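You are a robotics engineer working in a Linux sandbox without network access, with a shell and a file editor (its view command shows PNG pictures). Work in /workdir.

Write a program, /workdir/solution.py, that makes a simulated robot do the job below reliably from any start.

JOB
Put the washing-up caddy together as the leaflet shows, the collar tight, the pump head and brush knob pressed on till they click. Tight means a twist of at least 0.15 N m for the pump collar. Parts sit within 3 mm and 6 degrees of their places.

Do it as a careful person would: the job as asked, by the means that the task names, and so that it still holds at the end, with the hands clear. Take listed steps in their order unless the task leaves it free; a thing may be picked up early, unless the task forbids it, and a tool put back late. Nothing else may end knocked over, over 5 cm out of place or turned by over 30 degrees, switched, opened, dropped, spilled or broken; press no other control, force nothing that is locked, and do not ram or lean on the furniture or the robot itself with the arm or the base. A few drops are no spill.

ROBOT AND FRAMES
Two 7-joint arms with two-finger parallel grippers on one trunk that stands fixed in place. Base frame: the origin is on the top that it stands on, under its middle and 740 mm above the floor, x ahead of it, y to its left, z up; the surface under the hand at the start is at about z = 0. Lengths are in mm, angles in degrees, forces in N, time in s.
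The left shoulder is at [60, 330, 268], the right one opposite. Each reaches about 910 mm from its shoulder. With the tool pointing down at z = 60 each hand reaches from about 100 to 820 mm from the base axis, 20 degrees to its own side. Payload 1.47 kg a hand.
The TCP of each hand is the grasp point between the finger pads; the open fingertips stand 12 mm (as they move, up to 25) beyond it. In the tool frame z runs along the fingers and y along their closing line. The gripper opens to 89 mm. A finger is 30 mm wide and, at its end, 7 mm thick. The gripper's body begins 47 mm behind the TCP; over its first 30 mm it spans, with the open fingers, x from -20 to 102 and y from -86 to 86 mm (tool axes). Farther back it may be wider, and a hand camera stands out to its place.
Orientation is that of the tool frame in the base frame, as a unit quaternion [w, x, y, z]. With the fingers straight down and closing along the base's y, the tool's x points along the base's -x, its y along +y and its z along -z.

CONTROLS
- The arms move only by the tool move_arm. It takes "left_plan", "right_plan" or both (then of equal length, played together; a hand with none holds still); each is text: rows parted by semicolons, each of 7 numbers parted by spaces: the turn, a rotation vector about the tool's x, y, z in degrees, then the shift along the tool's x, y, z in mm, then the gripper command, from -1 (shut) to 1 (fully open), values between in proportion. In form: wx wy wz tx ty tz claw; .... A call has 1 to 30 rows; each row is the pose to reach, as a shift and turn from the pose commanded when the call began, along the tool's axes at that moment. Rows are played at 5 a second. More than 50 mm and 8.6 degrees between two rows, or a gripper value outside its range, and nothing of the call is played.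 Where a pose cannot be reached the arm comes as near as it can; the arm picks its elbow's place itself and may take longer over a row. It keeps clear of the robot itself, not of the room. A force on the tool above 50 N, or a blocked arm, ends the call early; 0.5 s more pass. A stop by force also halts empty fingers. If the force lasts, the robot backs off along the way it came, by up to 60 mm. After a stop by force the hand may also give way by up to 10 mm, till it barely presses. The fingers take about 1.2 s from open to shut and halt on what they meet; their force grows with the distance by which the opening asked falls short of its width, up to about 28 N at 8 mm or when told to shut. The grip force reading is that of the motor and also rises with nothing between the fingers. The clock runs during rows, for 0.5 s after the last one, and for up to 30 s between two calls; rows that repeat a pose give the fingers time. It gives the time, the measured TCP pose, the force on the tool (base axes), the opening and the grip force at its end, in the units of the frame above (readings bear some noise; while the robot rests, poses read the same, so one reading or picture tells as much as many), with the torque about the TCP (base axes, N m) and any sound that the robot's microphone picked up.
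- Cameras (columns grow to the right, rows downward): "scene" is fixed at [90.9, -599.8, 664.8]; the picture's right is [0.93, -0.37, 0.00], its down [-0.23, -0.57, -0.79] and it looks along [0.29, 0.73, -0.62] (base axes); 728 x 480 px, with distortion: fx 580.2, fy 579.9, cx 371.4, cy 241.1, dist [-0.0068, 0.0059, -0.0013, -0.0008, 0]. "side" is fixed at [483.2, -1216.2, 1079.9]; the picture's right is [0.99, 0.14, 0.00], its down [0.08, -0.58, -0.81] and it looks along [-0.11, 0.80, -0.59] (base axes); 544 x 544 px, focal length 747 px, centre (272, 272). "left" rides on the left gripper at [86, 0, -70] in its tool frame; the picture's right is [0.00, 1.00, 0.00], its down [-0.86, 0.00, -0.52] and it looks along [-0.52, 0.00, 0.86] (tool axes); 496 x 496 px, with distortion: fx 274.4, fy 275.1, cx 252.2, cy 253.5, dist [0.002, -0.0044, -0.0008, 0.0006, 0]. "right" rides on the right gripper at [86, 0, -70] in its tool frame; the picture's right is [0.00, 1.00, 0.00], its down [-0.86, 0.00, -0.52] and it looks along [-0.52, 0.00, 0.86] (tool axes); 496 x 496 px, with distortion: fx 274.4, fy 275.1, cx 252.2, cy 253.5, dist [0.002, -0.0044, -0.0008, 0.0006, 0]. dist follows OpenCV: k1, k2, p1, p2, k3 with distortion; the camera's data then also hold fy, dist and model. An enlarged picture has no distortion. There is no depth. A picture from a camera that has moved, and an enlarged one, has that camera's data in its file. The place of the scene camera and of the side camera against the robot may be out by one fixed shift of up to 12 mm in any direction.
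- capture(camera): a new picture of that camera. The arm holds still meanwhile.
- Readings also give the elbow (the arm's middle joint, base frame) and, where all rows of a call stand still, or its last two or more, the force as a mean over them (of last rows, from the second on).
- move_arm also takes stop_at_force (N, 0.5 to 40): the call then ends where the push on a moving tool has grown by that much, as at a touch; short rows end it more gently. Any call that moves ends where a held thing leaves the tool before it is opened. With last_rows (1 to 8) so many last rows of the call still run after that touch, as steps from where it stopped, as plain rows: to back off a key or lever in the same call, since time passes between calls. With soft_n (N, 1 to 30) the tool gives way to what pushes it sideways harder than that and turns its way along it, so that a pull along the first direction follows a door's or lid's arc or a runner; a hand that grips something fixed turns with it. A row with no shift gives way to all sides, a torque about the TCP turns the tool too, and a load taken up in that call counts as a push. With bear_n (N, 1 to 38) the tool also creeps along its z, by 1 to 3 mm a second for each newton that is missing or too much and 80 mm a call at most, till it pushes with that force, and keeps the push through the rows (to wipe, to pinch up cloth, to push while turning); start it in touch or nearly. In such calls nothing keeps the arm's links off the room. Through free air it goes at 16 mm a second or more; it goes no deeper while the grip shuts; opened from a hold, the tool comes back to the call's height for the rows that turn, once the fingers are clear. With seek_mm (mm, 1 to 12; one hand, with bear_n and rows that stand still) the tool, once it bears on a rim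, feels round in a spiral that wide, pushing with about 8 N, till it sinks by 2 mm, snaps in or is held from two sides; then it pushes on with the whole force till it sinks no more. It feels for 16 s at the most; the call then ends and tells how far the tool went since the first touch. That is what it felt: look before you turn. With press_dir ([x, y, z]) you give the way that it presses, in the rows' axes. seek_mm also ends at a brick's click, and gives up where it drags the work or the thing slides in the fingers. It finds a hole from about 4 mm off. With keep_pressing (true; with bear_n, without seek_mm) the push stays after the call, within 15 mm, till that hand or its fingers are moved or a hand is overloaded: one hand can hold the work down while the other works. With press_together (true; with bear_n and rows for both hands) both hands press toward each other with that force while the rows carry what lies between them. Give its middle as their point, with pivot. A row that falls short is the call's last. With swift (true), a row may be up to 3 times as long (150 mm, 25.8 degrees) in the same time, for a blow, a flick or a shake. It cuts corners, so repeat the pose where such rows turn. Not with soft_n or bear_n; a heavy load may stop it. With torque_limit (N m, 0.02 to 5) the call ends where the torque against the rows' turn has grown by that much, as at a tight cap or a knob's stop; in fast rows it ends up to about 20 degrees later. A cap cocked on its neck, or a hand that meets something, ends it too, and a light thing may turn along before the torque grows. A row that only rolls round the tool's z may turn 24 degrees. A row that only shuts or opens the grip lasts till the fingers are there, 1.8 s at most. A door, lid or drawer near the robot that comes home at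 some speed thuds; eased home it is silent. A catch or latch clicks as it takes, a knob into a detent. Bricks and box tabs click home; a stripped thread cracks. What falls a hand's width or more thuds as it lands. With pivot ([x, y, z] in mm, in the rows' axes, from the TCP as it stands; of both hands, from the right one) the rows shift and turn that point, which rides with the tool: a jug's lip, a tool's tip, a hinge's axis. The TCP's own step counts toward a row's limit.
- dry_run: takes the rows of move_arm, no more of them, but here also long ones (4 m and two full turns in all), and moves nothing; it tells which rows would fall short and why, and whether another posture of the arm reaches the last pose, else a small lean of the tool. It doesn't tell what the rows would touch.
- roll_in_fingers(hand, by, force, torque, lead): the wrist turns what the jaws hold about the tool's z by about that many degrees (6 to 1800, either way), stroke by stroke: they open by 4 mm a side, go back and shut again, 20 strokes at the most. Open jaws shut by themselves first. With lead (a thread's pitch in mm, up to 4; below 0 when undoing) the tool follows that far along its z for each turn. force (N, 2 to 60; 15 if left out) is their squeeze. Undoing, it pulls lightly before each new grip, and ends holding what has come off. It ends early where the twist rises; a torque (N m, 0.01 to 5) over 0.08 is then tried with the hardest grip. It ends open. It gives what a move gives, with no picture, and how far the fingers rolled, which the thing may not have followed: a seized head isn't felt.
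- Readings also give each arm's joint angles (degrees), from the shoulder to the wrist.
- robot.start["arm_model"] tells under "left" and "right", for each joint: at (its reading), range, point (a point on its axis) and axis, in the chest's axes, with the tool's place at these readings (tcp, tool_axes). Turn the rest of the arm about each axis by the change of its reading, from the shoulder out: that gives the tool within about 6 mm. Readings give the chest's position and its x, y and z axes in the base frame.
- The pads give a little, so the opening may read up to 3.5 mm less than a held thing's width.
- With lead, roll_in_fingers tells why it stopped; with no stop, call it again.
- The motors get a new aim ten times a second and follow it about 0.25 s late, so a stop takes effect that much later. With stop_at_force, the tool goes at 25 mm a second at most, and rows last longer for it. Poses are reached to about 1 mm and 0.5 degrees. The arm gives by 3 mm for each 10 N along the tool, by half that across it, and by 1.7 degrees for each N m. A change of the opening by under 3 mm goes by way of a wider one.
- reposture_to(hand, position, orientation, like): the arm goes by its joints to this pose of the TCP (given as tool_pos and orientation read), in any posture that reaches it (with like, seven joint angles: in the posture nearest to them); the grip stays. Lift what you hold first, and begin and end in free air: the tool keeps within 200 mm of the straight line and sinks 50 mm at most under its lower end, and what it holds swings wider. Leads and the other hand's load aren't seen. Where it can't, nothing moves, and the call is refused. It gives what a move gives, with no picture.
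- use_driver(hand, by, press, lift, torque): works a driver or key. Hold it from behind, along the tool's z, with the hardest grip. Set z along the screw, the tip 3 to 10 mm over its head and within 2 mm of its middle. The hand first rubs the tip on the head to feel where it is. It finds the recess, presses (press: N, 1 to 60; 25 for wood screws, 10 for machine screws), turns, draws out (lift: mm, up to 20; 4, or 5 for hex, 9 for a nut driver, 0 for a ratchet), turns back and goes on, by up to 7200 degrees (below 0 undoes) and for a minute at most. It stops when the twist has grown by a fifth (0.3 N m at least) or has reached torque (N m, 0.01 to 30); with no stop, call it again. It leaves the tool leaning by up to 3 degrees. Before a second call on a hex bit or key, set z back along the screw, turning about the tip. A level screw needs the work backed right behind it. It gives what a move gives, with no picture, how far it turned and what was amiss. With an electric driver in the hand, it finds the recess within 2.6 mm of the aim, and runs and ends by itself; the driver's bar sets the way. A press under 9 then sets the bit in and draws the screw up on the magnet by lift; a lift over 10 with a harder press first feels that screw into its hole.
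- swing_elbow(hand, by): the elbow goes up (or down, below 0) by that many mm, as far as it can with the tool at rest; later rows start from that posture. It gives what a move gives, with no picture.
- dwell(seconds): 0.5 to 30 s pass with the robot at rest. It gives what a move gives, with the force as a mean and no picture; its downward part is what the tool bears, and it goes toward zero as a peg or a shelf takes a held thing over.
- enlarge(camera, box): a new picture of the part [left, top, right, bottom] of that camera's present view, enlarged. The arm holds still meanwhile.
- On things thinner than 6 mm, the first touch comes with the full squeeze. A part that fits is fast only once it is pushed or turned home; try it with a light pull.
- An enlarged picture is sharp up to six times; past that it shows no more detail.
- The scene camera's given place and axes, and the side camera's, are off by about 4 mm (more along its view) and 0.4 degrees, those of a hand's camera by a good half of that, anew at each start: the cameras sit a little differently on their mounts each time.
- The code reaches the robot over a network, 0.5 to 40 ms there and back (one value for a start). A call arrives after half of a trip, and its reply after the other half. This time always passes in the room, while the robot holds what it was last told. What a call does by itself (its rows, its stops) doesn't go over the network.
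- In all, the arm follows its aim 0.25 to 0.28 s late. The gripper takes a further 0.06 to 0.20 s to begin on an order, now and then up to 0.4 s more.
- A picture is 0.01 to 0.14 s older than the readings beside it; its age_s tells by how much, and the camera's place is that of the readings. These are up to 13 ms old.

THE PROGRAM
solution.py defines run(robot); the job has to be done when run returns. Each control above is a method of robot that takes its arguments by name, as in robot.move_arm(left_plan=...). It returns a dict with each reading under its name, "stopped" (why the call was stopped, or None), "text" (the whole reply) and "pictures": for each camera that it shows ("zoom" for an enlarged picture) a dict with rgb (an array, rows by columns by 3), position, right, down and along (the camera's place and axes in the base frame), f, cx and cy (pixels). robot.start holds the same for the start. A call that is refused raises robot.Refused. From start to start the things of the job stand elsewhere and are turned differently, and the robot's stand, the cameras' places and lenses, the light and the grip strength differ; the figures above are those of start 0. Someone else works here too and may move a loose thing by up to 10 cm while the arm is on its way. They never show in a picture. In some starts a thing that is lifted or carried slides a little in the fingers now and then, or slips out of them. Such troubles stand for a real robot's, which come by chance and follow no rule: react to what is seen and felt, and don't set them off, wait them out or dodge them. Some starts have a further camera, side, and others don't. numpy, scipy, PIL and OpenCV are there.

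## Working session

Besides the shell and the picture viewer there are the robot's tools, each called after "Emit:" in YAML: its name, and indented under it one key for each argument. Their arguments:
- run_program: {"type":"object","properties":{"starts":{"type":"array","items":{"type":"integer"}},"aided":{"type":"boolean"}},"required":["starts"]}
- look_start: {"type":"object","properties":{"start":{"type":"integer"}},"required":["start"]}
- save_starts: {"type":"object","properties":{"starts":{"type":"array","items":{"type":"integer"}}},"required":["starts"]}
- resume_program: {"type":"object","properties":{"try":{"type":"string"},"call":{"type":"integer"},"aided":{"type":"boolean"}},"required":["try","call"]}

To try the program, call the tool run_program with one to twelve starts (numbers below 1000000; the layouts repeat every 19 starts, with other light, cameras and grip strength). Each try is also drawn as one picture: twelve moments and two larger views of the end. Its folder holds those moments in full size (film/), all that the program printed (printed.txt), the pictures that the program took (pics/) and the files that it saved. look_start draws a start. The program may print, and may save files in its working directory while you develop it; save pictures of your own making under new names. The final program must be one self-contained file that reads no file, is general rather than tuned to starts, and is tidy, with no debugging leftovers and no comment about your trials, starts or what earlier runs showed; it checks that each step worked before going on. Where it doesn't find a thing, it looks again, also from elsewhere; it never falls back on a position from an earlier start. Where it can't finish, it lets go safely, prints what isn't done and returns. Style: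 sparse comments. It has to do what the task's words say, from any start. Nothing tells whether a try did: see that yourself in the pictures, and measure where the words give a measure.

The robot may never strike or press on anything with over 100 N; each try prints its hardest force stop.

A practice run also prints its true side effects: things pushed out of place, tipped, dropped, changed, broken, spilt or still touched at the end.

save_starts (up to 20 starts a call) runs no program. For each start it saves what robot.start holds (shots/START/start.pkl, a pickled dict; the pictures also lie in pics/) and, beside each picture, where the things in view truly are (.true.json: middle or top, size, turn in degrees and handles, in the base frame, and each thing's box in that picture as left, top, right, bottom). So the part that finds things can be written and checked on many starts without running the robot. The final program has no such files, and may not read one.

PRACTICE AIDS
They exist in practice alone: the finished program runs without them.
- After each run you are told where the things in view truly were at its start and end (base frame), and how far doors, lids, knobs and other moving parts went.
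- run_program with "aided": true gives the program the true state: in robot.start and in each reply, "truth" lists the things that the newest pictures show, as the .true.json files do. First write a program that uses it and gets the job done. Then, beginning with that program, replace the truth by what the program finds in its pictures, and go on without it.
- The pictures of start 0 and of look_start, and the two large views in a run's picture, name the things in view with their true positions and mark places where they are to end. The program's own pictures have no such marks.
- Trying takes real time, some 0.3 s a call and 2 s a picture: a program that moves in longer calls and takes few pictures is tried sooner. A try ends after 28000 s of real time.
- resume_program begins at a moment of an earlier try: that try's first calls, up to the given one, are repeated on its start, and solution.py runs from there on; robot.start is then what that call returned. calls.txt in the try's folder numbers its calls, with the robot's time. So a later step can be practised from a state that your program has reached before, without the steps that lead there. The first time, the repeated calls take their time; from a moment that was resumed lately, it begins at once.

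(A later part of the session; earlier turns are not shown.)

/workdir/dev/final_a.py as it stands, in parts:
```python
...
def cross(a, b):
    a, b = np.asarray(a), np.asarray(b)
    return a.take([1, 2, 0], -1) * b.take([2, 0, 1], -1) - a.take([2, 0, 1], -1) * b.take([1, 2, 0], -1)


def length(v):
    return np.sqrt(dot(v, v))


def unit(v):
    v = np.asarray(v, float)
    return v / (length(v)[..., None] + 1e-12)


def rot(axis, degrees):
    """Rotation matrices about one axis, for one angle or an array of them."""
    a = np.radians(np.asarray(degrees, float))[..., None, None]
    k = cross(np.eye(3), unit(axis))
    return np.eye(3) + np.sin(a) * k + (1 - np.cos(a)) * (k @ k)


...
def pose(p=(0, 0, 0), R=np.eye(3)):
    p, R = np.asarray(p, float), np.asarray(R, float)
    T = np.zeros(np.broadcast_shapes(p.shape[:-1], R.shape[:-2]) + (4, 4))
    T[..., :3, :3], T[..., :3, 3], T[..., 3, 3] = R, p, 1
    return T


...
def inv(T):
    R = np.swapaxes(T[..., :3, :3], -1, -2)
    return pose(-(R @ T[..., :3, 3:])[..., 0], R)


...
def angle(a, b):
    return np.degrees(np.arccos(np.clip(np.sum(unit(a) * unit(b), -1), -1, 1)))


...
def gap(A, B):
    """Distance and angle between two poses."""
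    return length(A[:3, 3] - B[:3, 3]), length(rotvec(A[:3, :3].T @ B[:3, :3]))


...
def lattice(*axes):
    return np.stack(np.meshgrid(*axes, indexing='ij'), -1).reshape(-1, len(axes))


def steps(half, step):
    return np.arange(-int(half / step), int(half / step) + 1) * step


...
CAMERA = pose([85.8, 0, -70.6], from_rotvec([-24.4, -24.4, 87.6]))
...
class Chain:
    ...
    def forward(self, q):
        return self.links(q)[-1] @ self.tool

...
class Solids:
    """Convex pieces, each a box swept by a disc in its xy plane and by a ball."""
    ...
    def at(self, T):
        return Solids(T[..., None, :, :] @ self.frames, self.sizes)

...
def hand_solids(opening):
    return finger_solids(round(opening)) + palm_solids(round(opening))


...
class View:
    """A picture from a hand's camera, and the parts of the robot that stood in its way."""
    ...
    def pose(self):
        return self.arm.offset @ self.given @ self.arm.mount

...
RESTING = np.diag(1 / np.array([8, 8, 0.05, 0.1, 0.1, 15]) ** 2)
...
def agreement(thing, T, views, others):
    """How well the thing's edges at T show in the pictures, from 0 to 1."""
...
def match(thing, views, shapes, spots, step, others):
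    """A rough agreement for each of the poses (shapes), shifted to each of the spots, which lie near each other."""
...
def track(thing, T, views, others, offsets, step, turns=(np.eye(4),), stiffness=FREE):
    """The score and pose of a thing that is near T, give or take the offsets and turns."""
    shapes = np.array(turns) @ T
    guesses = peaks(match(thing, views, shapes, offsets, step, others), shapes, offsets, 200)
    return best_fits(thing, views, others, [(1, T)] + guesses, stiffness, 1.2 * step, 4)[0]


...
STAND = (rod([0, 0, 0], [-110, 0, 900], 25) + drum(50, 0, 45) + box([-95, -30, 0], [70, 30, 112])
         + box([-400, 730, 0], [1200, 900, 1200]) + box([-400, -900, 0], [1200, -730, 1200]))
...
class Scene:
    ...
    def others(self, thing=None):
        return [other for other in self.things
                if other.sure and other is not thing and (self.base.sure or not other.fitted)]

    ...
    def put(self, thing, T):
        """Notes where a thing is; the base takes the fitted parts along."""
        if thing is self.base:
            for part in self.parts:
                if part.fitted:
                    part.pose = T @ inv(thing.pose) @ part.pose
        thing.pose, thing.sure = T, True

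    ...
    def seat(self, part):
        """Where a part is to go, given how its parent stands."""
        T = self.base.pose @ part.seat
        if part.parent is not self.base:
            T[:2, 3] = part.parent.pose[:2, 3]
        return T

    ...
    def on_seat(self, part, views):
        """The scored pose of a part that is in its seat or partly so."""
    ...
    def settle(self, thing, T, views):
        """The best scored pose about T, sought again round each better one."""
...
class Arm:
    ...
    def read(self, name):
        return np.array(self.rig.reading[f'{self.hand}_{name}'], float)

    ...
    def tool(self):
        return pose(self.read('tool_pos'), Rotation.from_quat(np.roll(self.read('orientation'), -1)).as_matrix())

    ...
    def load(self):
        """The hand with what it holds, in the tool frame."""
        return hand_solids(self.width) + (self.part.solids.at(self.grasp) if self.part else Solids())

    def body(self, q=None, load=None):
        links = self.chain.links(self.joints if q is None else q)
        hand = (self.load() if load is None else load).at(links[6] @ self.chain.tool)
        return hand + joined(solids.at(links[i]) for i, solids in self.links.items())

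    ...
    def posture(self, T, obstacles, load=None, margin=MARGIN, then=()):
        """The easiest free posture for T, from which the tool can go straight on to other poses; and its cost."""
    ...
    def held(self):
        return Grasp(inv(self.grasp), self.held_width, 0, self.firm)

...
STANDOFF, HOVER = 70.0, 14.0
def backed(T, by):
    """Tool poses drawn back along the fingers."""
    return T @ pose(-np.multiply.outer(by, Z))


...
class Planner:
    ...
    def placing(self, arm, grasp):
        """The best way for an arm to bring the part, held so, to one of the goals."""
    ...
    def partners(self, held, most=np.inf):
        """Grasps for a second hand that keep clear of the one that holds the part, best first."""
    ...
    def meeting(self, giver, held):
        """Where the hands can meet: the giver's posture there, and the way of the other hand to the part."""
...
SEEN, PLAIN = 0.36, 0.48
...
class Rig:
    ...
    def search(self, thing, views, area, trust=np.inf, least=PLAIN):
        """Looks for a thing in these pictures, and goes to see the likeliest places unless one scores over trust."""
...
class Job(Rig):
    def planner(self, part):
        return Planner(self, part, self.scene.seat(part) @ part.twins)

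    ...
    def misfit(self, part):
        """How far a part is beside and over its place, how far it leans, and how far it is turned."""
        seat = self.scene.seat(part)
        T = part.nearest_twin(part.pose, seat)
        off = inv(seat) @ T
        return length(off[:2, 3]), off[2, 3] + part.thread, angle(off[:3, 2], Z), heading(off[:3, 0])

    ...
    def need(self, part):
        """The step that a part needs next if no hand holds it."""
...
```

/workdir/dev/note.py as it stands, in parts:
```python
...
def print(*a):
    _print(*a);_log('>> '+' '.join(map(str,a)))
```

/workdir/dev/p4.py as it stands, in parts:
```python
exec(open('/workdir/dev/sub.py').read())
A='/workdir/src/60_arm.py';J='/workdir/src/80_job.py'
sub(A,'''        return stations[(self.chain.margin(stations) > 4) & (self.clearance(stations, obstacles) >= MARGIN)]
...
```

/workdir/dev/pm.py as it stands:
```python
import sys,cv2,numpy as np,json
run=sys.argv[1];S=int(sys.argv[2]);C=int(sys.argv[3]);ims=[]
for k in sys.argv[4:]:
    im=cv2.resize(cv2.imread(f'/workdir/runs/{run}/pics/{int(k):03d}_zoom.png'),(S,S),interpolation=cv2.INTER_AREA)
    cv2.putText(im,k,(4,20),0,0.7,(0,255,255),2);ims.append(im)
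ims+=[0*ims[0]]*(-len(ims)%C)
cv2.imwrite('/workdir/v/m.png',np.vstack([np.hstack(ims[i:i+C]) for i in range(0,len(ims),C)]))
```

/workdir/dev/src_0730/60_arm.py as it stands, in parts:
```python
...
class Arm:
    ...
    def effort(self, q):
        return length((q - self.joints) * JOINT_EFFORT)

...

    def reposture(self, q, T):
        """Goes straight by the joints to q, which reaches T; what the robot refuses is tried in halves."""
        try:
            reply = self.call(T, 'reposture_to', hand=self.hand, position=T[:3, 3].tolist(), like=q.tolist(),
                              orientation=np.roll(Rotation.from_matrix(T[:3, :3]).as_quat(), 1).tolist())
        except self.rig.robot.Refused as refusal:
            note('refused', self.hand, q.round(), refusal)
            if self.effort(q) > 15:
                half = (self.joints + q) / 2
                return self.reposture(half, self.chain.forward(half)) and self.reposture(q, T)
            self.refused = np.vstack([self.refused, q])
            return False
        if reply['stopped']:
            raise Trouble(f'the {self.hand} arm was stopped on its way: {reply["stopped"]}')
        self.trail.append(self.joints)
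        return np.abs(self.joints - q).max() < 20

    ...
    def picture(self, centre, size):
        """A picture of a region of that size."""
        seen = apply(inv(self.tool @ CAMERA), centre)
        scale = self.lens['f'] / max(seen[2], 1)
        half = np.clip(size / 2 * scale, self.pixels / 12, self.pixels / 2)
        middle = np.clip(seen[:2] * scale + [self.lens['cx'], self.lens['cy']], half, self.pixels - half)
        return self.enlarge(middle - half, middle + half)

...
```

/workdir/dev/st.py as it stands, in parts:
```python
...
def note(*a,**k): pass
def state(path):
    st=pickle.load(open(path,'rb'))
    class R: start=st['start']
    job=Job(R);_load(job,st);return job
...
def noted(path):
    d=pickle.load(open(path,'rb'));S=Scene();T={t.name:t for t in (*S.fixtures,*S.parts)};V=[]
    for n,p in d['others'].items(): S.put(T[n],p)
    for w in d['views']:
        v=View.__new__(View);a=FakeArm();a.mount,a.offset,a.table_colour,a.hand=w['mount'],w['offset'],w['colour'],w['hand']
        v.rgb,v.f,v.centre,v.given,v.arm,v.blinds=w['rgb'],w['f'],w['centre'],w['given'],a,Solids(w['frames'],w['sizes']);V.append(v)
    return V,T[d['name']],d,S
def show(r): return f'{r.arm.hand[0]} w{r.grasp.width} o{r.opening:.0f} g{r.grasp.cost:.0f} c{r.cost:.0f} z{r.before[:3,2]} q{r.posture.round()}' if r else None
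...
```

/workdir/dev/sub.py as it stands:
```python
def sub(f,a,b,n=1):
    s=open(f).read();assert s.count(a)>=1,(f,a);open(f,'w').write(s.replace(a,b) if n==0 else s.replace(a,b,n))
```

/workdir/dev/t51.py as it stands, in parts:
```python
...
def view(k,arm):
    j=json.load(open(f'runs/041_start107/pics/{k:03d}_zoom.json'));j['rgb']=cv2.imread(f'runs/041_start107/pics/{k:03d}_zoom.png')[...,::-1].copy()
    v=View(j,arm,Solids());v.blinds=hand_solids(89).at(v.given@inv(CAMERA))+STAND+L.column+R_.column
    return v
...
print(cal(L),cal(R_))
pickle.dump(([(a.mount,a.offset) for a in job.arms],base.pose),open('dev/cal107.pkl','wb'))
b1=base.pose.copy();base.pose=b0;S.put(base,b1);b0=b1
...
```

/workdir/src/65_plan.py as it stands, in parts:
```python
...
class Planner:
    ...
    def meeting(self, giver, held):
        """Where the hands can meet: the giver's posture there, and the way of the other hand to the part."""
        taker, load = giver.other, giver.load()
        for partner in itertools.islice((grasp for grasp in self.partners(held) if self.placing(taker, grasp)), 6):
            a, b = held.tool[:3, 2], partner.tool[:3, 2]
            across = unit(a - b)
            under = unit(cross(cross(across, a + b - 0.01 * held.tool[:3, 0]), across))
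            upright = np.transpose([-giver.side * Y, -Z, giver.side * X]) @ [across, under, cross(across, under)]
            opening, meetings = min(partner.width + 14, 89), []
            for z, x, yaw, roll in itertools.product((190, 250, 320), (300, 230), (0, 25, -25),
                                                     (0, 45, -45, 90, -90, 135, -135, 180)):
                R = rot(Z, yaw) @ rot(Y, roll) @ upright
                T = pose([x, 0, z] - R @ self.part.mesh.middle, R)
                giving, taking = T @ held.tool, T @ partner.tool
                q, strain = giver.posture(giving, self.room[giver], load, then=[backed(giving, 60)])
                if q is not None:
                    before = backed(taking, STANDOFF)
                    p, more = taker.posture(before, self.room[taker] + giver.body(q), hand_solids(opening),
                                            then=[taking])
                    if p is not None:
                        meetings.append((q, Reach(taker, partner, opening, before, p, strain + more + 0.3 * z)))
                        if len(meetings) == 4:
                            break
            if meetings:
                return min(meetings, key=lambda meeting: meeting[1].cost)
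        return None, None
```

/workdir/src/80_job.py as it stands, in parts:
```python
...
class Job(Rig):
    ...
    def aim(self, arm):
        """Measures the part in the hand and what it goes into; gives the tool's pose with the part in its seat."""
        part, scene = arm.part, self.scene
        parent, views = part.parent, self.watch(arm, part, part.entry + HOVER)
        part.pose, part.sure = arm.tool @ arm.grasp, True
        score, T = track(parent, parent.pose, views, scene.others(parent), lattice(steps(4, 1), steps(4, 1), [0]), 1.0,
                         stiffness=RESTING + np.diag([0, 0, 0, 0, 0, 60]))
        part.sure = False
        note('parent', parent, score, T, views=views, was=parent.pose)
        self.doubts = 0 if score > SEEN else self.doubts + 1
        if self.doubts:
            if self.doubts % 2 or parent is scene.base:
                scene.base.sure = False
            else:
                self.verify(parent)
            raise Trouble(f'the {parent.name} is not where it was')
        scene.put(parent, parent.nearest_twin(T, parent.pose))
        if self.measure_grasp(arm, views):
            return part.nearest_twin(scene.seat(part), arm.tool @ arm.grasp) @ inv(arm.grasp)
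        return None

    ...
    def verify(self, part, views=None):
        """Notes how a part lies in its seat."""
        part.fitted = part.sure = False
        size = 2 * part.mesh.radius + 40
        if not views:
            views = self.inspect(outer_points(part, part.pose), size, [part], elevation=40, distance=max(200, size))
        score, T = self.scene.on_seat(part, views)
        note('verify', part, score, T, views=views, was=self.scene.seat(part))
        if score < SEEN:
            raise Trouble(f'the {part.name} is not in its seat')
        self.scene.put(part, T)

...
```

```bash
cd /workdir && for p in bottle pump collar "pump head" grate "brush head" knob rail; do echo -n "$p: "; grep -hE "verify $p [0-9]" runs/03[0-9]*/notes.txt runs/04*/notes.txt | sed -E "s/.*verify $p ([0-9.]+).*/\1/" | sort -n | tr '\n' ' '; echo; done; echo; grep -E "parent base" runs/03[0-9]*/notes.txt runs/04*/notes.txt | sed -E 's/.*runs.([0-9]+_start[0-9]+).notes.txt:/\1 /' | awk '{print}' | python -c "
import sys,re,numpy as np
rows=[]
for l in sys.stdin:
    m=re.search(r'base ([\d.]+) d\[(.*?)\]',l);d=np.array(m[2].split(),float);rows.append((np.hypot(*d[:2]),l.strip()))
rows.sort(reverse=True);print(len(rows),np.percentile([r[0] for r in rows],[50,75,90]))
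for r in rows[:16]: print(round(r[0],1),r[1][:110])
"
```

```text
bottle: 0.60 0.72 0.72 0.72 0.72 0.72 0.72 0.72 0.72 0.73 0.73 0.73 0.73 0.73 0.73 0.74 0.74 0.74 0.75 0.75 0.75 0.75 0.75 0.75 0.75 0.76 0.76 0.76 0.76 0.76 0.76 0.76 0.76 0.77 0.77 0.77 0.77 0.77 0.77 0.77 0.78 0.78 0.79 
pump: 0.59 0.62 0.64 0.65 0.65 0.65 0.65 0.66 0.66 0.66 0.66 0.67 0.67 0.68 0.68 0.68 0.68 0.68 0.69 0.69 0.69 0.69 0.69 0.69 0.69 0.69 0.69 0.70 0.70 0.70 0.70 0.70 0.70 0.70 0.70 0.71 0.71 0.71 0.71 0.73 0.73 0.73 
collar: 0.68 0.68 0.69 0.70 0.73 0.74 0.74 0.74 0.74 0.74 0.74 0.75 0.75 0.75 0.75 0.75 0.75 0.75 0.75 0.75 0.75 0.76 0.76 0.76 0.76 0.76 0.76 0.76 0.76 0.76 0.76 0.76 0.77 0.77 0.77 0.77 0.77 0.77 0.77 0.77 0.77 0.77 0.77 0.77 0.77 0.77 0.77 0.77 0.77 0.77 0.77 0.77 0.77 0.77 0.77 0.77 0.77 0.77 0.78 0.78 0.78 0.78 0.78 0.78 0.78 0.78 0.78 0.78 0.78 0.78 0.78 0.78 0.79 0.79 0.79 0.79 0.80 0.80 0.80 
pump head: 0.56 0.59 0.60 0.60 0.60 0.60 0.61 0.61 0.61 0.61 0.61 0.62 0.62 0.62 0.62 0.63 0.63 0.63 0.64 0.64 0.64 0.64 0.64 0.64 0.64 0.64 0.65 0.65 0.65 0.65 0.65 0.65 0.65 0.65 0.65 0.66 0.66 0.66 0.66 0.66 0.66 0.66 0.66 0.66 0.66 0.66 0.66 0.67 0.67 0.67 0.67 0.67 0.67 0.67 0.68 0.68 0.68 0.68 0.68 0.68 0.68 0.68 0.68 0.68 0.68 0.69 0.69 0.69 0.69 0.70 0.70 0.70 0.70 0.71 0.72 
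grate: 0.32 0.49 0.56 0.57 0.60 0.60 0.60 0.61 0.61 0.61 0.61 0.62 0.62 0.62 0.62 0.62 0.63 0.64 0.64 0.66 0.66 0.66 0.66 0.67 0.67 0.67 0.68 0.68 0.68 0.69 0.69 0.70 0.70 0.70 0.71 0.71 0.72 0.73 0.73 0.74 
brush head: 0.59 0.60 0.60 0.60 0.60 0.61 0.61 0.62 0.63 0.63 0.63 0.63 0.64 0.64 0.64 0.64 0.64 0.65 0.65 0.65 0.66 0.66 0.66 0.66 0.67 0.67 0.67 0.67 0.68 0.68 0.68 0.68 0.69 0.69 0.69 0.70 0.74 
knob: 0.46 0.47 0.49 0.49 0.50 0.50 0.50 0.51 0.52 0.53 0.53 0.53 0.53 0.53 0.53 0.53 0.54 0.54 0.54 0.54 0.54 0.54 0.55 0.55 0.55 0.56 0.56 0.56 0.56 0.56 0.56 0.57 0.57 0.57 0.57 0.57 0.57 0.57 0.57 0.57 0.58 0.58 0.58 0.58 0.58 0.58 0.58 0.58 0.59 0.59 0.59 0.59 0.59 0.59 0.60 0.60 0.60 0.60 0.60 0.60 0.60 0.60 0.60 0.62 0.62 0.62 0.62 0.63 0.64 0.64 0.65 0.65 0.65 0.66 
rail: 0.64 0.65 0.65 0.65 0.66 0.66 0.67 0.67 0.67 0.67 0.67 0.68 0.68 0.68 0.68 0.68 0.68 0.68 0.69 0.69 0.69 0.69 0.69 0.69 0.70 0.70 0.70 0.71 0.71 0.71 0.71 0.72 0.72 0.72 0.73 0.75 

257 [0.31622777 0.53851648 0.84852814]
1.6 033_start45 #90 c411 1512s parent base 0.65 d[ 0.1  1.6 -0. ] r[ 0. -0.  0.]
1.6 034_start55 #51 c216 857s parent base 0.48 d[ 1.5 -0.5  0. ] r[-0. -0. -0.]
1.4 042_start107 #19 c102 320s parent base 0.53 d[ 0.7 -1.2 -0. ] r[-0. -0.  0.]
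1.2 031_start15 #51 c209 1000s parent base 0.48 d[ 1.2 -0.3  0. ] r[ 0. -0.  0.]
1.2 033_start46 #78 c373 1399s parent base 0.61 d[-0.1 -1.2 -0. ] r[ 0. -0. -0.]
1.2 033_start48 #96 c496 2096s parent base 0.03 d[0.6 1.  0. ] r[0. 0. 0.]
1.1 033_start45 #16 c77 355s parent base 0.50 d[ 0.3 -1.1 -0. ] r[-0.  0. -0.]
1.1 033_start44 #874 c1626 4467s parent base 0.60 d[-1.1  0.2 -0. ] r[ 0.  0. -0.]
1.1 031_start15 #63 c247 1070s parent base 0.60 d[-1.1 -0.2 -0. ] r[-0.  0. -0.]
1.1 031_start11 #53 c245 1063s parent base 0.59 d[-1.1  0.  -0. ] r[0. 0. 0.]
1.1 034_start55 #45 c192 796s parent base 0.54 d[-1.  -0.4 -0. ] r[0. 0. 0.]
1.1 036_start67 #26 c128 567s parent base 0.57 d[0.7 0.8 0. ] r[ 0. -0.  0.]
1.0 033_start44 #445 c908 2706s parent base 0.59 d[-0.2  1.   0. ] r[ 0. -0. -0.]
1.0 033_start48 #117 c724 2995s parent base 0.59 d[-0.1  1.   0. ] r[-0.  0. -0.]
1.0 036_start65 #58 c279 1098s parent base 0.58 d[ 0.9  0.4 -0. ] r[-0. -0.  0.]
1.0 033_start47 #64 c282 1119s parent base 0.57 d[-0.9  0.4 -0. ] r[ 0. -0.  0.]
```

```bash
cd /workdir && cat > dev/t52.py <<'E'
exec(open('/workdir/dev/st.py').read())
import re
items=[]
for f in sorted(glob.glob('runs/03[4-9]*/notes.txt')+glob.glob('runs/042*/notes.txt')):
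    L=open(f).read().split('\n')
    for i,l in enumerate(L):
        m=re.match(r'#(\d+) .*parent base',l)
        if m and 'in hand' in L[i+1]: items.append((os.path.dirname(f)+f'/n{m[1]}.pkl',L[i+1].split('in hand ')[1].split()[0]))
items=[it for it in items if os.path.exists(it[0])]
print(len(items))
_c=View.contour
res={}
for path,name in items[int(sys.argv[1])::2]:
    if name not in('grate','brush'): continue
    V,base,d,S=noted(path);O=S.others(base);out=[]
    for k in(1,3):
        View.contour=lambda s,t,T,c,o: _c(s,t,T,c*k,o)
        st=RESTING+np.diag([0,0,0,0,0,60]);t=time.time()
        sc,B=track(base,d['was'],V,O,lattice(steps(4,1),steps(4,1),[0]),1.0,stiffness=st);t=time.time()-t
        false=max(agreement(base,B@pose([x,0,0]),V,O) for x in np.arange(-7,7.1,.5) if abs(x)>1.4)
        out+=[sc,sc-false,(inv(d['was'])@B)[0,3],(inv(d['was'])@B)[1,3],t]
    res.setdefault(name,[]).append(out);print(path,name,np.array(out),flush=True)
for n,r in res.items(): r=np.array(r);print(n,len(r),'mean',r.mean(0),'min',r.min(0),'sd',r.std(0))
E
(python dev/t52.py 0 > /tmp/a.txt & python dev/t52.py 1 > /tmp/b.txt; wait); cat /tmp/a.txt /tmp/b.txt
```

```text
79
runs/034_start50/n60.pkl brush [ 0.3  0.  -0.5 -0.   0.3  0.3  0.1 -0.5 -0.   0.3]
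runs/034_start51/n55.pkl brush [ 0.4  0.1 -0.4 -0.2  0.3  0.4  0.1 -0.4 -0.2  0.2]
runs/034_start52/n51.pkl brush [0.3 0.1 0.1 0.8 0.2 0.3 0.1 0.1 0.8 0.2]
runs/034_start53/n50.pkl brush [0.4 0.1 0.  0.1 0.2 0.4 0.1 0.  0.2 0.2]
runs/034_start54/n57.pkl brush [ 0.3  0.   0.5 -0.2  0.2  0.4  0.1  0.5 -0.2  0.3]
runs/034_start55/n51.pkl brush [ 0.3  0.   1.5 -0.6  0.2  0.4  0.1  1.5 -0.8  0.2]
runs/035_start56/n53.pkl brush [ 0.4  0.1 -0.5  0.1  0.2  0.4  0.1 -0.6  0.1  0.2]
runs/035_start57/n61.pkl brush [ 0.3  0.1  0.4 -0.2  0.2  0.4  0.1  0.4 -0.2  0.2]
runs/035_start58/n53.pkl brush [ 0.3  0.1  0.2 -0.2  0.2  0.4  0.1  0.2 -0.2  0.2]
runs/035_start59/n51.pkl grate [0.4 0.1 0.2 0.  0.2 0.4 0.1 0.1 0.  0.2]
runs/035_start59/n59.pkl brush [ 0.3  0.1  0.1 -0.   0.2  0.3  0.1  0.1 -0.   0.2]
runs/035_start60/n50.pkl brush [ 0.4  0.1 -0.1  0.4  0.2  0.4  0.1 -0.1  0.3  0.2]
runs/035_start61/n54.pkl brush [ 0.4  0.1 -0.7 -0.   0.2  0.4  0.1 -0.8 -0.1  0.2]
runs/036_start63/n61.pkl grate [ 0.4  0.1 -0.   0.2  0.2  0.4  0.1 -0.   0.2  0.3]
runs/036_start64/n57.pkl grate [ 0.5  0.1 -0.8  0.4  0.2  0.5  0.1 -0.6  0.4  0.3]
runs/036_start65/n68.pkl grate [ 0.4  0.1 -0.5  0.2  0.2  0.4  0.1 -0.4 -0.1  0.3]
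runs/036_start66/n55.pkl grate [ 0.5  0.1 -0.3 -0.6  0.2  0.5  0.1 -0.3 -0.6  0.3]
runs/042_start126/n53.pkl grate [0.4 0.  0.4 0.1 0.2 0.5 0.  0.4 0.2 0.3]
brush 12 mean [ 0.3  0.1  0.1 -0.   0.2  0.4  0.1  0.1 -0.   0.2] min [ 0.3  0.  -0.7 -0.6  0.2  0.3  0.1 -0.8 -0.8  0.2] sd [0.  0.  0.6 0.3 0.  0.  0.  0.6 0.4 0. ]
grate 6 mean [ 0.4  0.1 -0.2  0.1  0.2  0.5  0.1 -0.1  0.   0.3] min [ 0.4  0.  -0.8 -0.6  0.2  0.4  0.  -0.6 -0.6  0.2] sd [0.  0.  0.4 0.3 0.  0.  0.  0.3 0.3 0. ]
79
runs/034_start50/n54.pkl grate [0.5 0.  0.6 0.4 0.2 0.5 0.1 0.6 0.4 0.3]
runs/034_start51/n49.pkl grate [0.5 0.  0.1 0.5 0.2 0.5 0.1 0.  0.5 0.3]
runs/034_start52/n45.pkl grate [ 0.4  0.1 -0.  -0.   0.2  0.5  0.1 -0.1 -0.1  0.3]
runs/034_start53/n44.pkl grate [ 0.4  0.1 -0.1 -0.1  0.2  0.5  0.1 -0.1 -0.1  0.3]
runs/034_start54/n47.pkl grate [0.3 0.  0.  0.3 0.2 0.4 0.1 0.1 0.2 0.3]
runs/034_start55/n45.pkl grate [ 0.4  0.1 -1.  -0.3  0.2  0.4  0.  -1.  -0.4  0.3]
runs/035_start56/n47.pkl grate [0.3 0.  0.3 0.7 0.2 0.4 0.  0.3 0.7 0.3]
runs/035_start57/n49.pkl grate [ 0.3  0.   0.1 -0.2  0.2  0.4  0.1  0.2 -0.3  0.3]
runs/035_start58/n46.pkl grate [ 0.3  0.1 -0.1  0.2  0.2  0.3  0.  -0.1  0.2  0.3]
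runs/035_start59/n49.pkl grate [ 0.4  0.  -0.1 -0.1  0.2  0.4  0.1 -0.1 -0.1  0.3]
runs/035_start59/n53.pkl grate [0.4 0.1 0.  0.2 0.2 0.4 0.1 0.  0.1 0.3]
runs/035_start60/n44.pkl grate [0.4 0.1 0.1 0.  0.2 0.4 0.1 0.1 0.  0.3]
runs/035_start61/n44.pkl grate [0.4 0.1 0.2 0.2 0.2 0.4 0.1 0.2 0.2 0.3]
runs/036_start63/n59.pkl grate [ 0.4  0.1 -0.9  0.1  0.2  0.4  0.1 -0.9  0.1  0.3]
runs/036_start63/n67.pkl brush [ 0.3  0.1  0.3 -0.2  0.2  0.3  0.1  0.3 -0.2  0.2]
runs/036_start64/n71.pkl brush [0.4 0.1 0.5 0.1 0.2 0.4 0.2 0.5 0.1 0.2]
runs/036_start65/n58.pkl grate [0.5 0.1 0.9 0.4 0.2 0.5 0.1 0.9 0.5 0.3]
runs/036_start65/n80.pkl brush [ 0.3  0.1 -0.3 -0.5  0.2  0.3  0.1 -0.3 -0.4  0.2]
runs/036_start66/n61.pkl brush [ 0.4  0.1 -0.2  0.3  0.2  0.4  0.1 -0.2  0.3  0.2]
grate 15 mean [ 0.4  0.1 -0.   0.1  0.2  0.4  0.1 -0.   0.1  0.3] min [ 0.3  0.  -1.  -0.3  0.2  0.3  0.  -1.  -0.4  0.3] sd [0.1 0.  0.5 0.3 0.  0.  0.  0.5 0.3 0. ]
brush 4 mean [ 0.3  0.1  0.1 -0.1  0.2  0.4  0.1  0.1 -0.1  0.2] min [ 0.3  0.1 -0.3 -0.5  0.2  0.3  0.1 -0.3 -0.4  0.2] sd [0.1 0.  0.3 0.3 0.  0.1 0.  0.3 0.3 0. ]
```

```bash
cd /workdir && grep -h "refused" runs/03[4-9]*/notes.txt runs/04*/notes.txt | sed -E 's/# c[0-9]+ //' | sort | uniq -c | sort -rn | cut -c1-150 | head -40; echo; grep -E "hand over" runs/03[4-9]*/notes.txt runs/04*/notes.txt | sed -E 's/.*runs.([0-9]+_start[0-9]+).notes.txt:/\1 /' | cut -c1-150; for p in bottle pump "brush head"; do grep -hE "parent $p " runs/03[0-9]*/notes.txt runs/04*/notes.txt | python -c "
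import sys,re,numpy as np
r=[np.hypot(*np.array(re.search(r'd\[(.*?)\]',l)[1].split(),float)[:2]) for l in sys.stdin];print('$p',len(r),np.sort(r)[-6:].round(1))"; done
```

```text
    971 refused left [-78.   5.  72. 163.  73.  84.  18.] it found no way there; nothing moved
      5 refused left [  17.  -86.  105.  174.    3.   28. -168.] it found no way there; nothing moved
      4 refused left [-94.   9.  90. 164.  84.  83.   2.] it found no way there; nothing moved
      4 refused left [-100.    9.   84.  162.   72.   86.    3.] it found no way there; nothing moved
      4 refused left [  12.  -74.  101.  172.  -25.   30. -143.] it found no way there; nothing moved
      3 refused right [ 74. -69.  45. 176.  44.  89. -24.] it found no way there; nothing moved
      3 refused left [  22.  -75.   80.  170.  -12.   35. -161.] it found no way there; nothing moved
      3 refused left [  19.  -73.   71.  171.    4.   42. -145.] it found no way there; nothing moved
      3 refused left [  15.  -84.   81.  170.   -6.   37. -144.] it found no way there; nothing moved
      3 refused left [  15.  -74.   65.  170.   -8.   36. -153.] it found no way there; nothing moved
      2 refused right [ 17. -65.  63. 172. -10.  83.  10.] it found no way there; nothing moved
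      2 refused left [-94.   9.  91. 164.  84.  83.   2.] it found no way there; nothing moved
      2 refused left [-13. -34.  33. 153. -74.   7. -50.] it found no way there; nothing moved
      2 refused left [ 63. -24. -40. 154.  95.  -8. -63.] it found no way there; nothing moved
      2 refused left [ -9. -11.  11. 156. -48. -13.  61.] it found no way there; nothing moved
      2 refused left [  25.  -68.   71.  170.  -16.   38. -148.] it found no way there; nothing moved
      2 refused left [  24.  -75.   74.  170.  -25.   29. -135.] it found no way there; nothing moved
      2 refused left [  21.  -68.   75.  170.   -4.   38. -127.] it found no way there; nothing moved
      2 refused left [  20.  -72.   83.  170.    1.   35. -132.] it found no way there; nothing moved
      2 refused left [  20.  -71.   66.  171.  -22.   33. -139.] it found no way there; nothing moved
      2 refused left [  20.  -65.   79.  169.  -15.   41. -162.] it found no way there; nothing moved
      2 refused left [  18.  -82.   85.  170.   -5.   32. -156.] it found no way there; nothing moved
      2 refused left [  17.  -66.   81.  169.  -13.   36. -120.] it found no way there; nothing moved
      2 refused left [  15.  -85.  111.  173.    5.   27. -163.] it found no way there; nothing moved
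      1 refused right [-104.   99.   70.  169.  -36.   25.  -29.] it found no way there; nothing moved
      1 refused right [-101.  101.   83.  169.  -33.   24.  -20.] it found no way there; nothing moved
      1 refused right [ 54. -42. -22. 152.  74.  -3. -68.] it found no way there; nothing moved
      1 refused right [ 54. -40. -14. 153.  49.  19. -43.] it found no way there; nothing moved
      1 refused right [ 25. -61.  57. 172. -16.  79.   9.] it found no way there; nothing moved
      1 refused left [-94.   7.  78. 162.  72.  88.   4.] it found no way there; nothing moved
      1 refused left [-93.   6.  81. 160.  77.  86.   5.] it found no way there; nothing moved
      1 refused left [-90.   6.  85. 161.  83.  84.   5.] it found no way there; nothing moved
      1 refused left [-10.  15.  22. 143. -96. -75. 159.] it found no way there; nothing moved
      1 refused left [ 54. -19. -24. 146.  46.  24.  17.] it found no way there; nothing moved
      1 refused left [ 24. -24.  18. 150. -57.  15.  12.] it found no way there; nothing moved
      1 refused left [ -8.   2.  15. 149. -71. -44. 109.] it found no way there; nothing moved
      1 refused left [ -33.  -17.   35.  159. -158.  -50. -167.] it found no way there; nothing moved
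      1 refused left [  29.  -76.   83.  172.   -3.   40. -144.] it found no way there; nothing moved
      1 refused left [  28.  -82.   78.  171.   -8.   44. -152.] it found no way there; nothing moved
      1 refused left [  28.  -78.   71.  170.  -28.   24. -131.] it found no way there; nothing moved

034_start50 #17 c85 402s hand over bottle 0.08 [343.  -79.3 233. ] z[-43  79 -43] x0 right w51.4 tilt0 c178
034_start50 #45 c224 934s hand over pump head 6.00 [308.1  94.3 194.7] z[   0 -100    0] x0 left w22 tilt0 c305
034_start54 #16 c73 314s hand over bottle 0.08 [300.  -70.6 260.6] z[  0  71 -71] x-0 right w51.4 tilt0 c148
035_start59 #29 c121 492s hand over collar 48.97 [312.5 -90.5 203. ] z[-18  97 -19] x-159 right w32.2 tilt30 c187
036_start62 #20 c92 471s hand over bottle 0.08 [370.6  70.6 190. ] z[-71 -71   0] x0 left w51.4 tilt0 c173
036_start63 #20 c92 479s hand over bottle 0.08 [300.  -70.6 260.6] z[  0  71 -71] x-0 right w51.4 tilt0 c151
036_start63 #22 c98 512s hand over bottle 0.08 [351.6 -68.2 241.6] z[-52  68 -52] x-0 right w51.4 tilt0 c128
036_start64 #20 c89 390s hand over bottle 0.08 [300.  -70.6 260.6] z[  0  71 -71] x-0 right w51.4 tilt0 c141
036_start64 #87 c386 1340s hand over rail 0.00 [300.  104.3 294.3] z[  0 -71 -71] x-0 left w6 tilt0 c144
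036_start65 #45 c205 871s hand over pump head 6.00 [368.4 -65.  199. ] z[-71  71   0] x107 right w22 tilt0 c161
036_start67 #20 c95 428s hand over bottle 27.47 [316.9 -70.6 261.2] z[-30  64 -71] x-155 right w51.4 tilt30 c173
036_start67 #22 c101 449s hand over bottle 28.17 [316.2 -69.  264.9] z[-29  62 -73] x-157 right w51.4 tilt30 c175
042_start107 #17 c80 263s hand over bottle 0.08 [327.  -92.3 217. ] z[-27  92 -27] x180 right w51.4 tilt0 c209
042_start107 #41 c191 650s hand over pump head 6.00 [304.7  94.3 181.9] z[   0 -100    0] x0 left w22 tilt0 c356
042_start126 #17 c80 273s hand over bottle 0.08 [300.  -92.3 228.2] z[  0  92 -38] x180 right w51.4 tilt0 c209
042_start126 #19 c88 292s hand over bottle 0.08 [323.9 -94.  213.9] z[-24  94 -24] x-0 right w51.4 tilt0 c138
042_start126 #43 c199 668s hand over pump head 6.00 [304.7  94.3 181.9] z[   0 -100    0] x0 left w22 tilt0 c355
042_start126 #44 c212 699s hand over pump head 6.00 [304.7  94.3 181.9] z[   0 -100    0] x0 left w22 tilt0 c324
bottle 43 [0.8 0.9 0.9 0.9 1.  1.1]
pump 82 [2.3 2.4 2.5 2.6 3.  3.5]
brush head 40 [0.6 0.6 0.6 0.7 0.8 0.9]
```

```bash
cd /workdir && cat > dev/t53.py <<'E'
exec(open('/workdir/dev/st.py').read())
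job=state(sys.argv[1]);giver=next(a for a in job.arms if a.part);taker=giver.other;part=giver.part
self=job.planner(part);held=giver.held;load=giver.load()
print(job.scene.leaflet.pose[:3,3],giver.chain.low,giver.chain.high)
t=time.time();q,r=self.meeting(giver,held);print(time.time()-t,q.round(),show(r))
for partner in itertools.islice((g for g in self.partners(held) if self.placing(taker,g)),6):
    a, b = held.tool[:3, 2], partner.tool[:3, 2]
    across = unit(a - b)
    under = unit(cross(cross(across, a + b - 0.01 * held.tool[:3, 0]), across))
    upright = np.transpose([-giver.side * Y, -Z, giver.side * X]) @ [across, under, cross(across, under)]
    opening, M = min(partner.width + 14, 89), []
    t=time.time()
    for z,x,yaw,roll in itertools.product((190,250,320,400),(230,300,380,450),(0,25,-25),(0, 45, -45, 90, -90, 135, -135, 180)):
        R = rot(Z, yaw) @ rot(Y, roll) @ upright
        T = pose([x, 0, z] - R @ part.mesh.middle, R)
        giving, taking = T @ held.tool, T @ partner.tool
        q, strain = giver.posture(giving, self.room[giver], load, then=[backed(giving, 60)])
        if q is not None:
            before = backed(taking, STANDOFF)
            p, more = taker.posture(before, self.room[taker] + giver.body(q), hand_solids(opening), then=[taking])
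            if p is not None: M.append((strain+more+.3*z,z,x,yaw,roll,q.round(),p.round()))
    print('partner',partner.cost,angle(a,b).round(),angle(held.tool[:3,0],partner.tool[:3,0]).round(),len(M),round(time.time()-t))
    for m in sorted(M,key=lambda m:m[0])[:4]: print('  ',round(m[0]),*m[1:])
E
python dev/t53.py runs/042_start107/s184.pkl
```

```text
[ 544.2 -125.2    0. ] [-175. -116. -175.   -3. -175.  -95. -175.] [175. 118. 175. 181. 175. 178. 175.]
1.075667142868042 [-84.  98.  59. 167. -44.   5. -33.] l w22 o36 g6 c356 z[-0. -1. -0.] q[-94.   9.  91. 164.  84.  83.   2.]
partner 6.00008968192843 180.0 120.0 182 4
   193 190 380 0 180 [ 37.   8. -26. 151. 102.  89.  22.] [-56.  11.  54. 152.  84.  83. 142.]
   196 190 450 0 180 [ 39.  19. -31. 138. 102.  94.  27.] [-49.  23.  49. 139.  80.  75. 147.]
   204 190 450 0 45 [  40.   23.  -33.  135.  104.   97. -108.] [-48.  28.  48. 136.  78.  73.  12.]
   205 400 380 -25 -90 [ 10. -15.   4. 156. -57. -68. -58.] [ -0.   4.  -0. 116.  76. 112. -93.]
partner 6.00008968192843 180.0 90.0 182 4
   181 190 450 0 -135 [ 16.  16.  -7. 137.  99.  88.  72.] [-23.  17.  22. 138.  86.  85. -18.]
   197 190 380 0 180 [ 37.   8. -26. 151. 102.  89.  22.] [-56.  11.  54. 152.  84.  83. -68.]
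   198 400 380 -25 -90 [ 10. -15.   4. 156. -57. -68. -58.] [ -0.   4.  -0. 116.  76. 112.  57.]
   199 190 450 0 180 [ 39.  19. -31. 138. 102.  94.  27.] [-49.  23.  49. 139.  80.  75. -63.]
partner 6.00008968192843 180.0 60.0 181 4
   180 190 450 0 -135 [ 16.  16.  -7. 137.  99.  88.  72.] [-23.  17.  22. 138.  86.  85.  12.]
   195 190 380 0 180 [ 37.   8. -26. 151. 102.  89.  22.] [-56.  11.  54. 152.  84.  83. -38.]
   197 400 380 -25 -90 [ 10. -15.   4. 156. -57. -68. -58.] [ -0.   4.  -0. 116.  76. 112.  87.]
   198 190 450 0 180 [ 39.  19. -31. 138. 102.  94.  27.] [-49.  23.  49. 139.  80.  75. -33.]
partner 6.00008968192843 180.0 90.0 182 4
   192 190 380 0 180 [ 37.   8. -26. 151. 102.  89.  22.] [-56.  11.  54. 152.  84.  83. 112.]
   195 190 450 0 180 [ 39.  19. -31. 138. 102.  94.  27.] [-49.  23.  49. 139.  80.  75. 117.]
   205 190 450 0 45 [  40.   23.  -33.  135.  104.   97. -108.] [-48.  28.  48. 136.  78.  73. -18.]
   207 190 450 0 0 [  24.   20.  -16.  134.  100.   91. -153.] [-34.  22.  34. 135.  83.  80. -63.]
partner 14.57509048786417 180.0 120.0 182 4
   192 190 380 0 180 [ 37.   8. -26. 151. 102.  89.  22.] [-55.  11.  53. 152.  84.  83. 142.]
   195 190 450 0 180 [ 39.  19. -31. 138. 102.  94.  27.] [-49.  23.  49. 139.  80.  76. 147.]
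   204 190 450 0 45 [  40.   23.  -33.  135.  104.   97. -108.] [-47.  28.  48. 136.  78.  73.  12.]
   205 400 380 -25 -90 [ 10. -15.   4. 156. -57. -68. -58.] [ -1.   4.   0. 116.  76. 112. -93.]
partner 14.57509048786417 180.0 90.0 182 4
   181 190 450 0 -135 [ 16.  16.  -7. 137.  99.  88.  72.] [-23.  16.  21. 138.  85.  86. -18.]
   196 190 380 0 180 [ 37.   8. -26. 151. 102.  89.  22.] [-55.  11.  53. 152.  84.  83. -68.]
   197 400 380 -25 -90 [ 10. -15.   4. 156. -57. -68. -58.] [ -1.   4.   0. 116.  76. 112.  57.]
   199 190 450 0 180 [ 39.  19. -31. 138. 102.  94.  27.] [-49.  23.  49. 139.  80.  76. -63.]
```

```bash
cd /workdir && python dev/pm.py 041_start107 330 5 403 417 418 436 437 446 449 452 463 464; sed -n 368,404p runs/041_start107/calls.txt | tr '\n' ';'
```

```text
368 710.0 s enlarge;369 710.0 s enlarge;370 711.5 s move_arm;371 713.6 s move_arm;372 714.5 s move_arm;373 716.0 s move_arm;374 716.9 s move_arm;375 718.4 s move_arm;376 719.3 s move_arm;377 720.9 s move_arm;378 721.8 s move_arm;379 723.1 s move_arm;380 724.1 s move_arm;381 725.4 s move_arm;382 726.4 s move_arm;383 728.3 s move_arm;384 730.1 s move_arm;385 732.4 s move_arm;386 734.7 s move_arm;387 734.7 s enlarge;388 734.7 s enlarge;389 736.5 s reposture_to;390 739.0 s reposture_to;391 740.8 s reposture_to;392 742.6 s reposture_to;393 744.7 s reposture_to;394 746.6 s reposture_to;395 747.9 s reposture_to;396 747.9 s enlarge;397 749.4 s reposture_to;398 750.7 s reposture_to;399 750.7 s enlarge;400 753.4 s move_arm;401 754.8 s reposture_to;402 754.8 s enlarge;403 756.3 s move_arm;404 758.6 s move_arm;
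```

View /workdir/v/m.png

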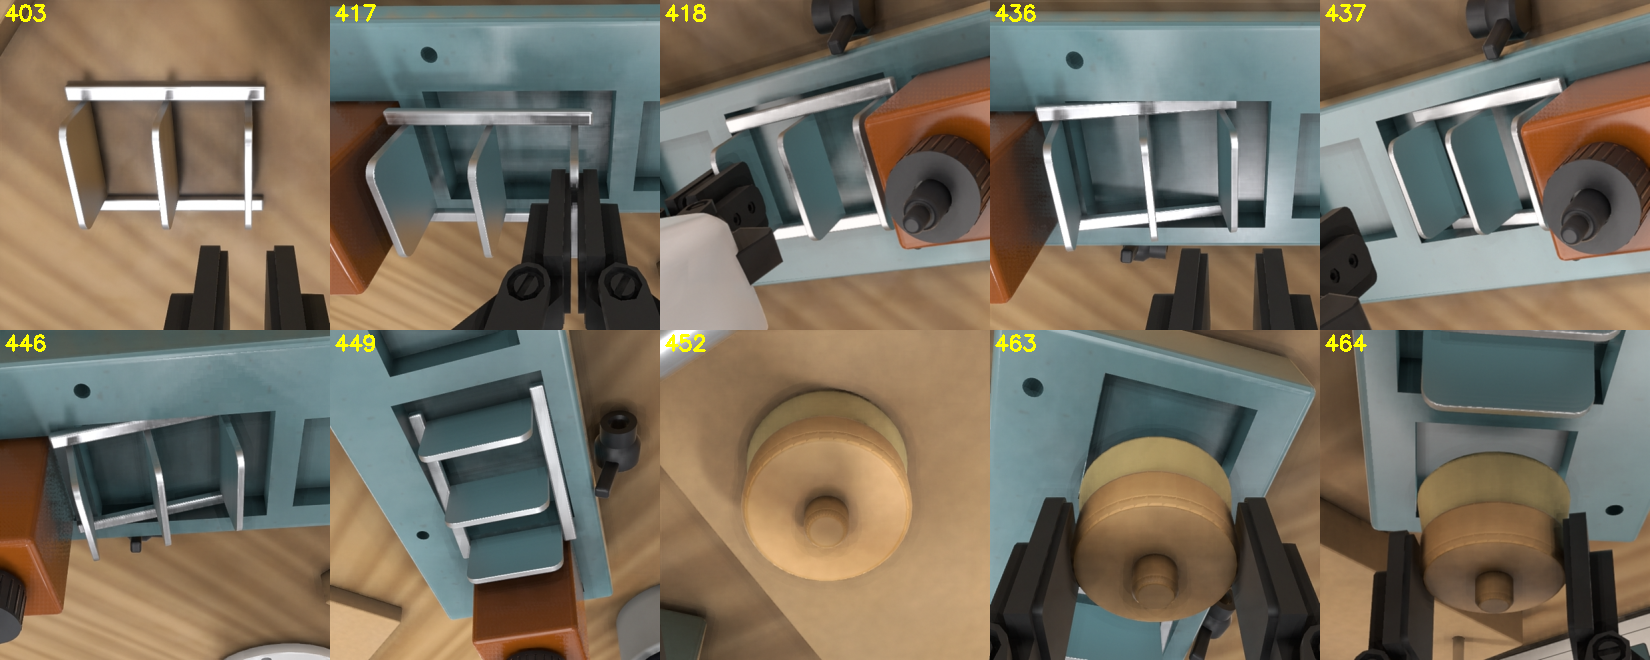

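```bash
cd /workdir && cat > dev/t54.py <<'E'
exec(open('/workdir/dev/st.py').read())
job=state('runs/042_start107/s184.pkl');S=job.scene
L,R_=job.arms
T={t.name:t for t in S.things};base=S.base
cal,b0=pickle.load(open('dev/cal107.pkl','rb'))
for a,(m,o) in zip(job.arms,cal): a.mount,a.offset=m,o
def view(k,arm):
    j=json.load(open(f'runs/041_start107/pics/{k:03d}_zoom.json'));j['rgb']=cv2.imread(f'runs/041_start107/pics/{k:03d}_zoom.png')[...,::-1].copy()
    v=View(j,arm,Solids());v.blinds=hand_solids(13).at(v.given@inv(CAMERA))+STAND+L.column+R_.column
    return v
head=T['pump head'];head.pose=S.seat(head);head.sure=head.fitted=True
g=T['grate'];g.sure=False
for x in (0,-10.5,-12):
  S.put(base,b0@pose([x,0,0]))
  for ks in(((436,R_),(437,L)),((446,R_),(449,R_))):
    V=[view(*k) for k in ks]
    sc,G=S.on_seat(g,V);g.pose=G
    print(x,ks[0][0],round(sc,2),np.array(job.misfit(g)),job.need(g).__name__)
    t=time.time();sc,G=S.settle(g,G,V);g.pose=G
    print('     settle',round(sc,2),np.array(job.misfit(g)),job.need(g).__name__,round(time.time()-t))
E
python dev/t54.py
```

```text
0 436 0.2 [ 1.   0.1  3.4 -1.7] fit
     settle 0.73 [12.8  8.3 11.5  0.1] pick 26
0 446 0.29 [ 1.9 10.9  2.5 -0.5] pick
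     settle 0.69 [12.8  8.1 11.3  0.2] pick 25
-10.5 436 0.51 [ 2.6  8.2  7.  -0. ] pick
     settle 0.73 [ 2.4  8.3 11.5  0.1] pick 14
-10.5 446 0.44 [ 0.7  3.2  2.7 -0.5] pick
     settle 0.69 [ 2.2  8.2 11.2 -0.1] pick 13
-12 436 0.46 [1.  7.9 4.9 0.9] pick
     settle 0.73 [ 0.9  8.3 11.5  0.1] pick 14
-12 446 0.43 [ 0.8  1.3  3.  -0.6] fit
     settle 0.69 [ 0.8  8.1 11.3  0.2] pick 13
```

```bash
cd /workdir && rm -rf dev/src_a && cp -r src dev/src_a && cat > /tmp/e.py <<'E'
exec(open('dev/sub.py').read())
sub('src/60_arm.py',"def reposture(self, q, T):","def reposture(self, q, T, halvings=3):")
sub('src/60_arm.py',"""            if self.effort(q) > 15:
                half = (self.joints + q) / 2
                return self.reposture(half, self.chain.forward(half)) and self.reposture(q, T)
""","""            if halvings and self.effort(q) > 15:
                half = (self.joints + q) / 2
                return all(self.reposture(*stop, halvings - 1) for stop in ((half, self.chain.forward(half)), (q, T)))
""")
sub('src/65_plan.py',"(190, 250, 320), (300, 230), (0, 25, -25),","(190, 250, 320), (230, 300, 370, 440), (0, 25, -25),")
sub('src/65_plan.py',"""                        if len(meetings) == 4:
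                            break
""","")
sub('src/80_job.py',"""        part.pose, part.sure = arm.tool @ arm.grasp, True
        score, T = track(parent, parent.pose, views, scene.others(parent), lattice(steps(4, 1), steps(4, 1), [0]), 1.0,
                         stiffness=RESTING + np.diag([0, 0, 0, 0, 0, 60]))
        part.sure = False
        note('parent', parent, score, T, views=views, was=parent.pose)
        self.doubts = 0 if score > SEEN else self.doubts + 1
""","""        # Close up, a pocket shows little of where the base stands along its length.
        wide = [each.picture(parent.middle, 2 * parent.mesh.radius + 20) for each in self.arms if parent is scene.base]
        part.pose, part.sure = arm.tool @ arm.grasp, True
        score, T = track(parent, parent.pose, views + wide, scene.others(parent),
                         lattice(steps(4, 1), steps(4, 1), [0]), 1.0, stiffness=RESTING + np.diag([0, 0, 0, 0, 0, 60]))
        note('parent', parent, score, T, views=views + wide, was=parent.pose)
        part.sure = False
        jumped = parent is scene.base and gap(T, parent.pose)[0] > 3
        self.doubts = 0 if score > SEEN and not jumped else self.doubts + 1
""")
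sub('src/80_job.py',"""        score, T = self.scene.on_seat(part, views)
""","""        score, T = self.scene.on_seat(part, views)
        if SEEN < score < PLAIN:
            score, T = self.scene.settle(part, T, views)
""")
E
python /tmp/e.py && awk 'length>120' src/*.py; cat > dev/t55.py <<'E'
exec(open('/workdir/dev/st.py').read())
st=pickle.load(open('runs/042_start107/s184.pkl','rb'))
print({k:{a:(b if not isinstance(b,np.ndarray) else '.') for a,b in v.items()} for k,v in st['things'].items()})
print([({a:(b if not isinstance(b,np.ndarray) else b.shape) for a,b in d.items()},p) for d,p in st['arms']],st['job'])
E
python dev/t55.py; python dev/t53.py runs/042_start107/s184.pkl | head -2;  python dev/t53.py runs/042_start107/s77.pkl | head -7
```

```text
{'base': {'pose': '.', 'sure': True, 'fitted': False}, 'leaflet': {'pose': '.', 'sure': True, 'fitted': False}, 'pump packing': {'pose': '.', 'sure': True, 'fitted': False}, 'rail packing': {'pose': '.', 'sure': True, 'fitted': False}, 'bottle': {'pose': '.', 'sure': True, 'fitted': True, 'fast': False}, 'pump': {'pose': '.', 'sure': True, 'fitted': True, 'fast': False}, 'collar': {'pose': '.', 'sure': True, 'fitted': True, 'fast': True}, 'pump head': {'pose': '.', 'sure': False, 'fitted': False, 'fast': False}, 'grate': {'pose': '.', 'sure': True, 'fitted': False, 'fast': False}, 'brush head': {'pose': '.', 'sure': True, 'fitted': False, 'fast': False}, 'knob': {'pose': '.', 'sure': True, 'fitted': False, 'fast': False}, 'rail': {'pose': '.', 'sure': True, 'fitted': False, 'fast': False}}
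[({'hand': 'left', 'side': np.float64(1.0), 'aim': (4, 4), 'asked': 52.2, 'part': None, 'grasp': (4, 4), 'held_width': 31.9, 'firm': True, 'table_colour': (3,), 'pixels': 496, 'mount': (4, 4), 'offset': (4, 4), 'refused': (0, 7), 'shunned': (0, 7), 'home': (7,)}, None), ({'hand': 'right', 'side': np.float64(-1.0), 'aim': (4, 4), 'asked': 0, 'grasp': (4, 4), 'held_width': 16.2, 'firm': True, 'table_colour': (3,), 'pixels': 496, 'mount': (4, 4), 'offset': (4, 4), 'refused': (0, 7), 'shunned': (0, 7), 'home': (7,)}, 'pump head')] {'calls': 184, 'calibrated': True, 'setbacks': 0, 'doubts': 0}
[ 544.2 -125.2    0. ] [-175. -116. -175.   -3. -175.  -95. -175.] [175. 118. 175. 181. 175. 178. 175.]
3.9124088287353516 [ 18.  15. -10. 138.  99.  88. 117.] l w22 o36 g6 c189 z[ 0. -1.  0.] q[ -27.   16.   26.  139.   85.   84. -123.]
[ 544.2 -125.2    0. ] [-175. -116. -175.   -3. -175.  -95. -175.] [175. 118. 175. 181. 175. 178. 175.]
2.6193182468414307 [  19.  -18.   -2.  151.   84.   62. -128.] r w51.4 o65 g0 c147 z[ 0.   0.9 -0.4] q[ -6. -26.  10. 150.  77.  77. 147.]
partner 0.07509305709061186 135.0 90.0 157 3
   143 250 380 0 0 [  27.  -16.  -10.  149.   82.   60. -128.] [ -2. -23.   6. 149.  76.  75. 147.]
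   144 190 450 0 0 [   3.    5.   11.  137.   85.   64. -138.] [-23.  -2.  27. 138.  78.  72. 137.]
   148 190 380 0 0 [  89.  -21.  -69.  151.   80.   44. -138.] [  5. -15.   1. 152.  78.  70. 137.]
   151 250 450 0 0 [  62.   -5.  -48.  136.   79.   62. -128.] [ 24.  -9. -18. 136.  72.  71. 147.]
```

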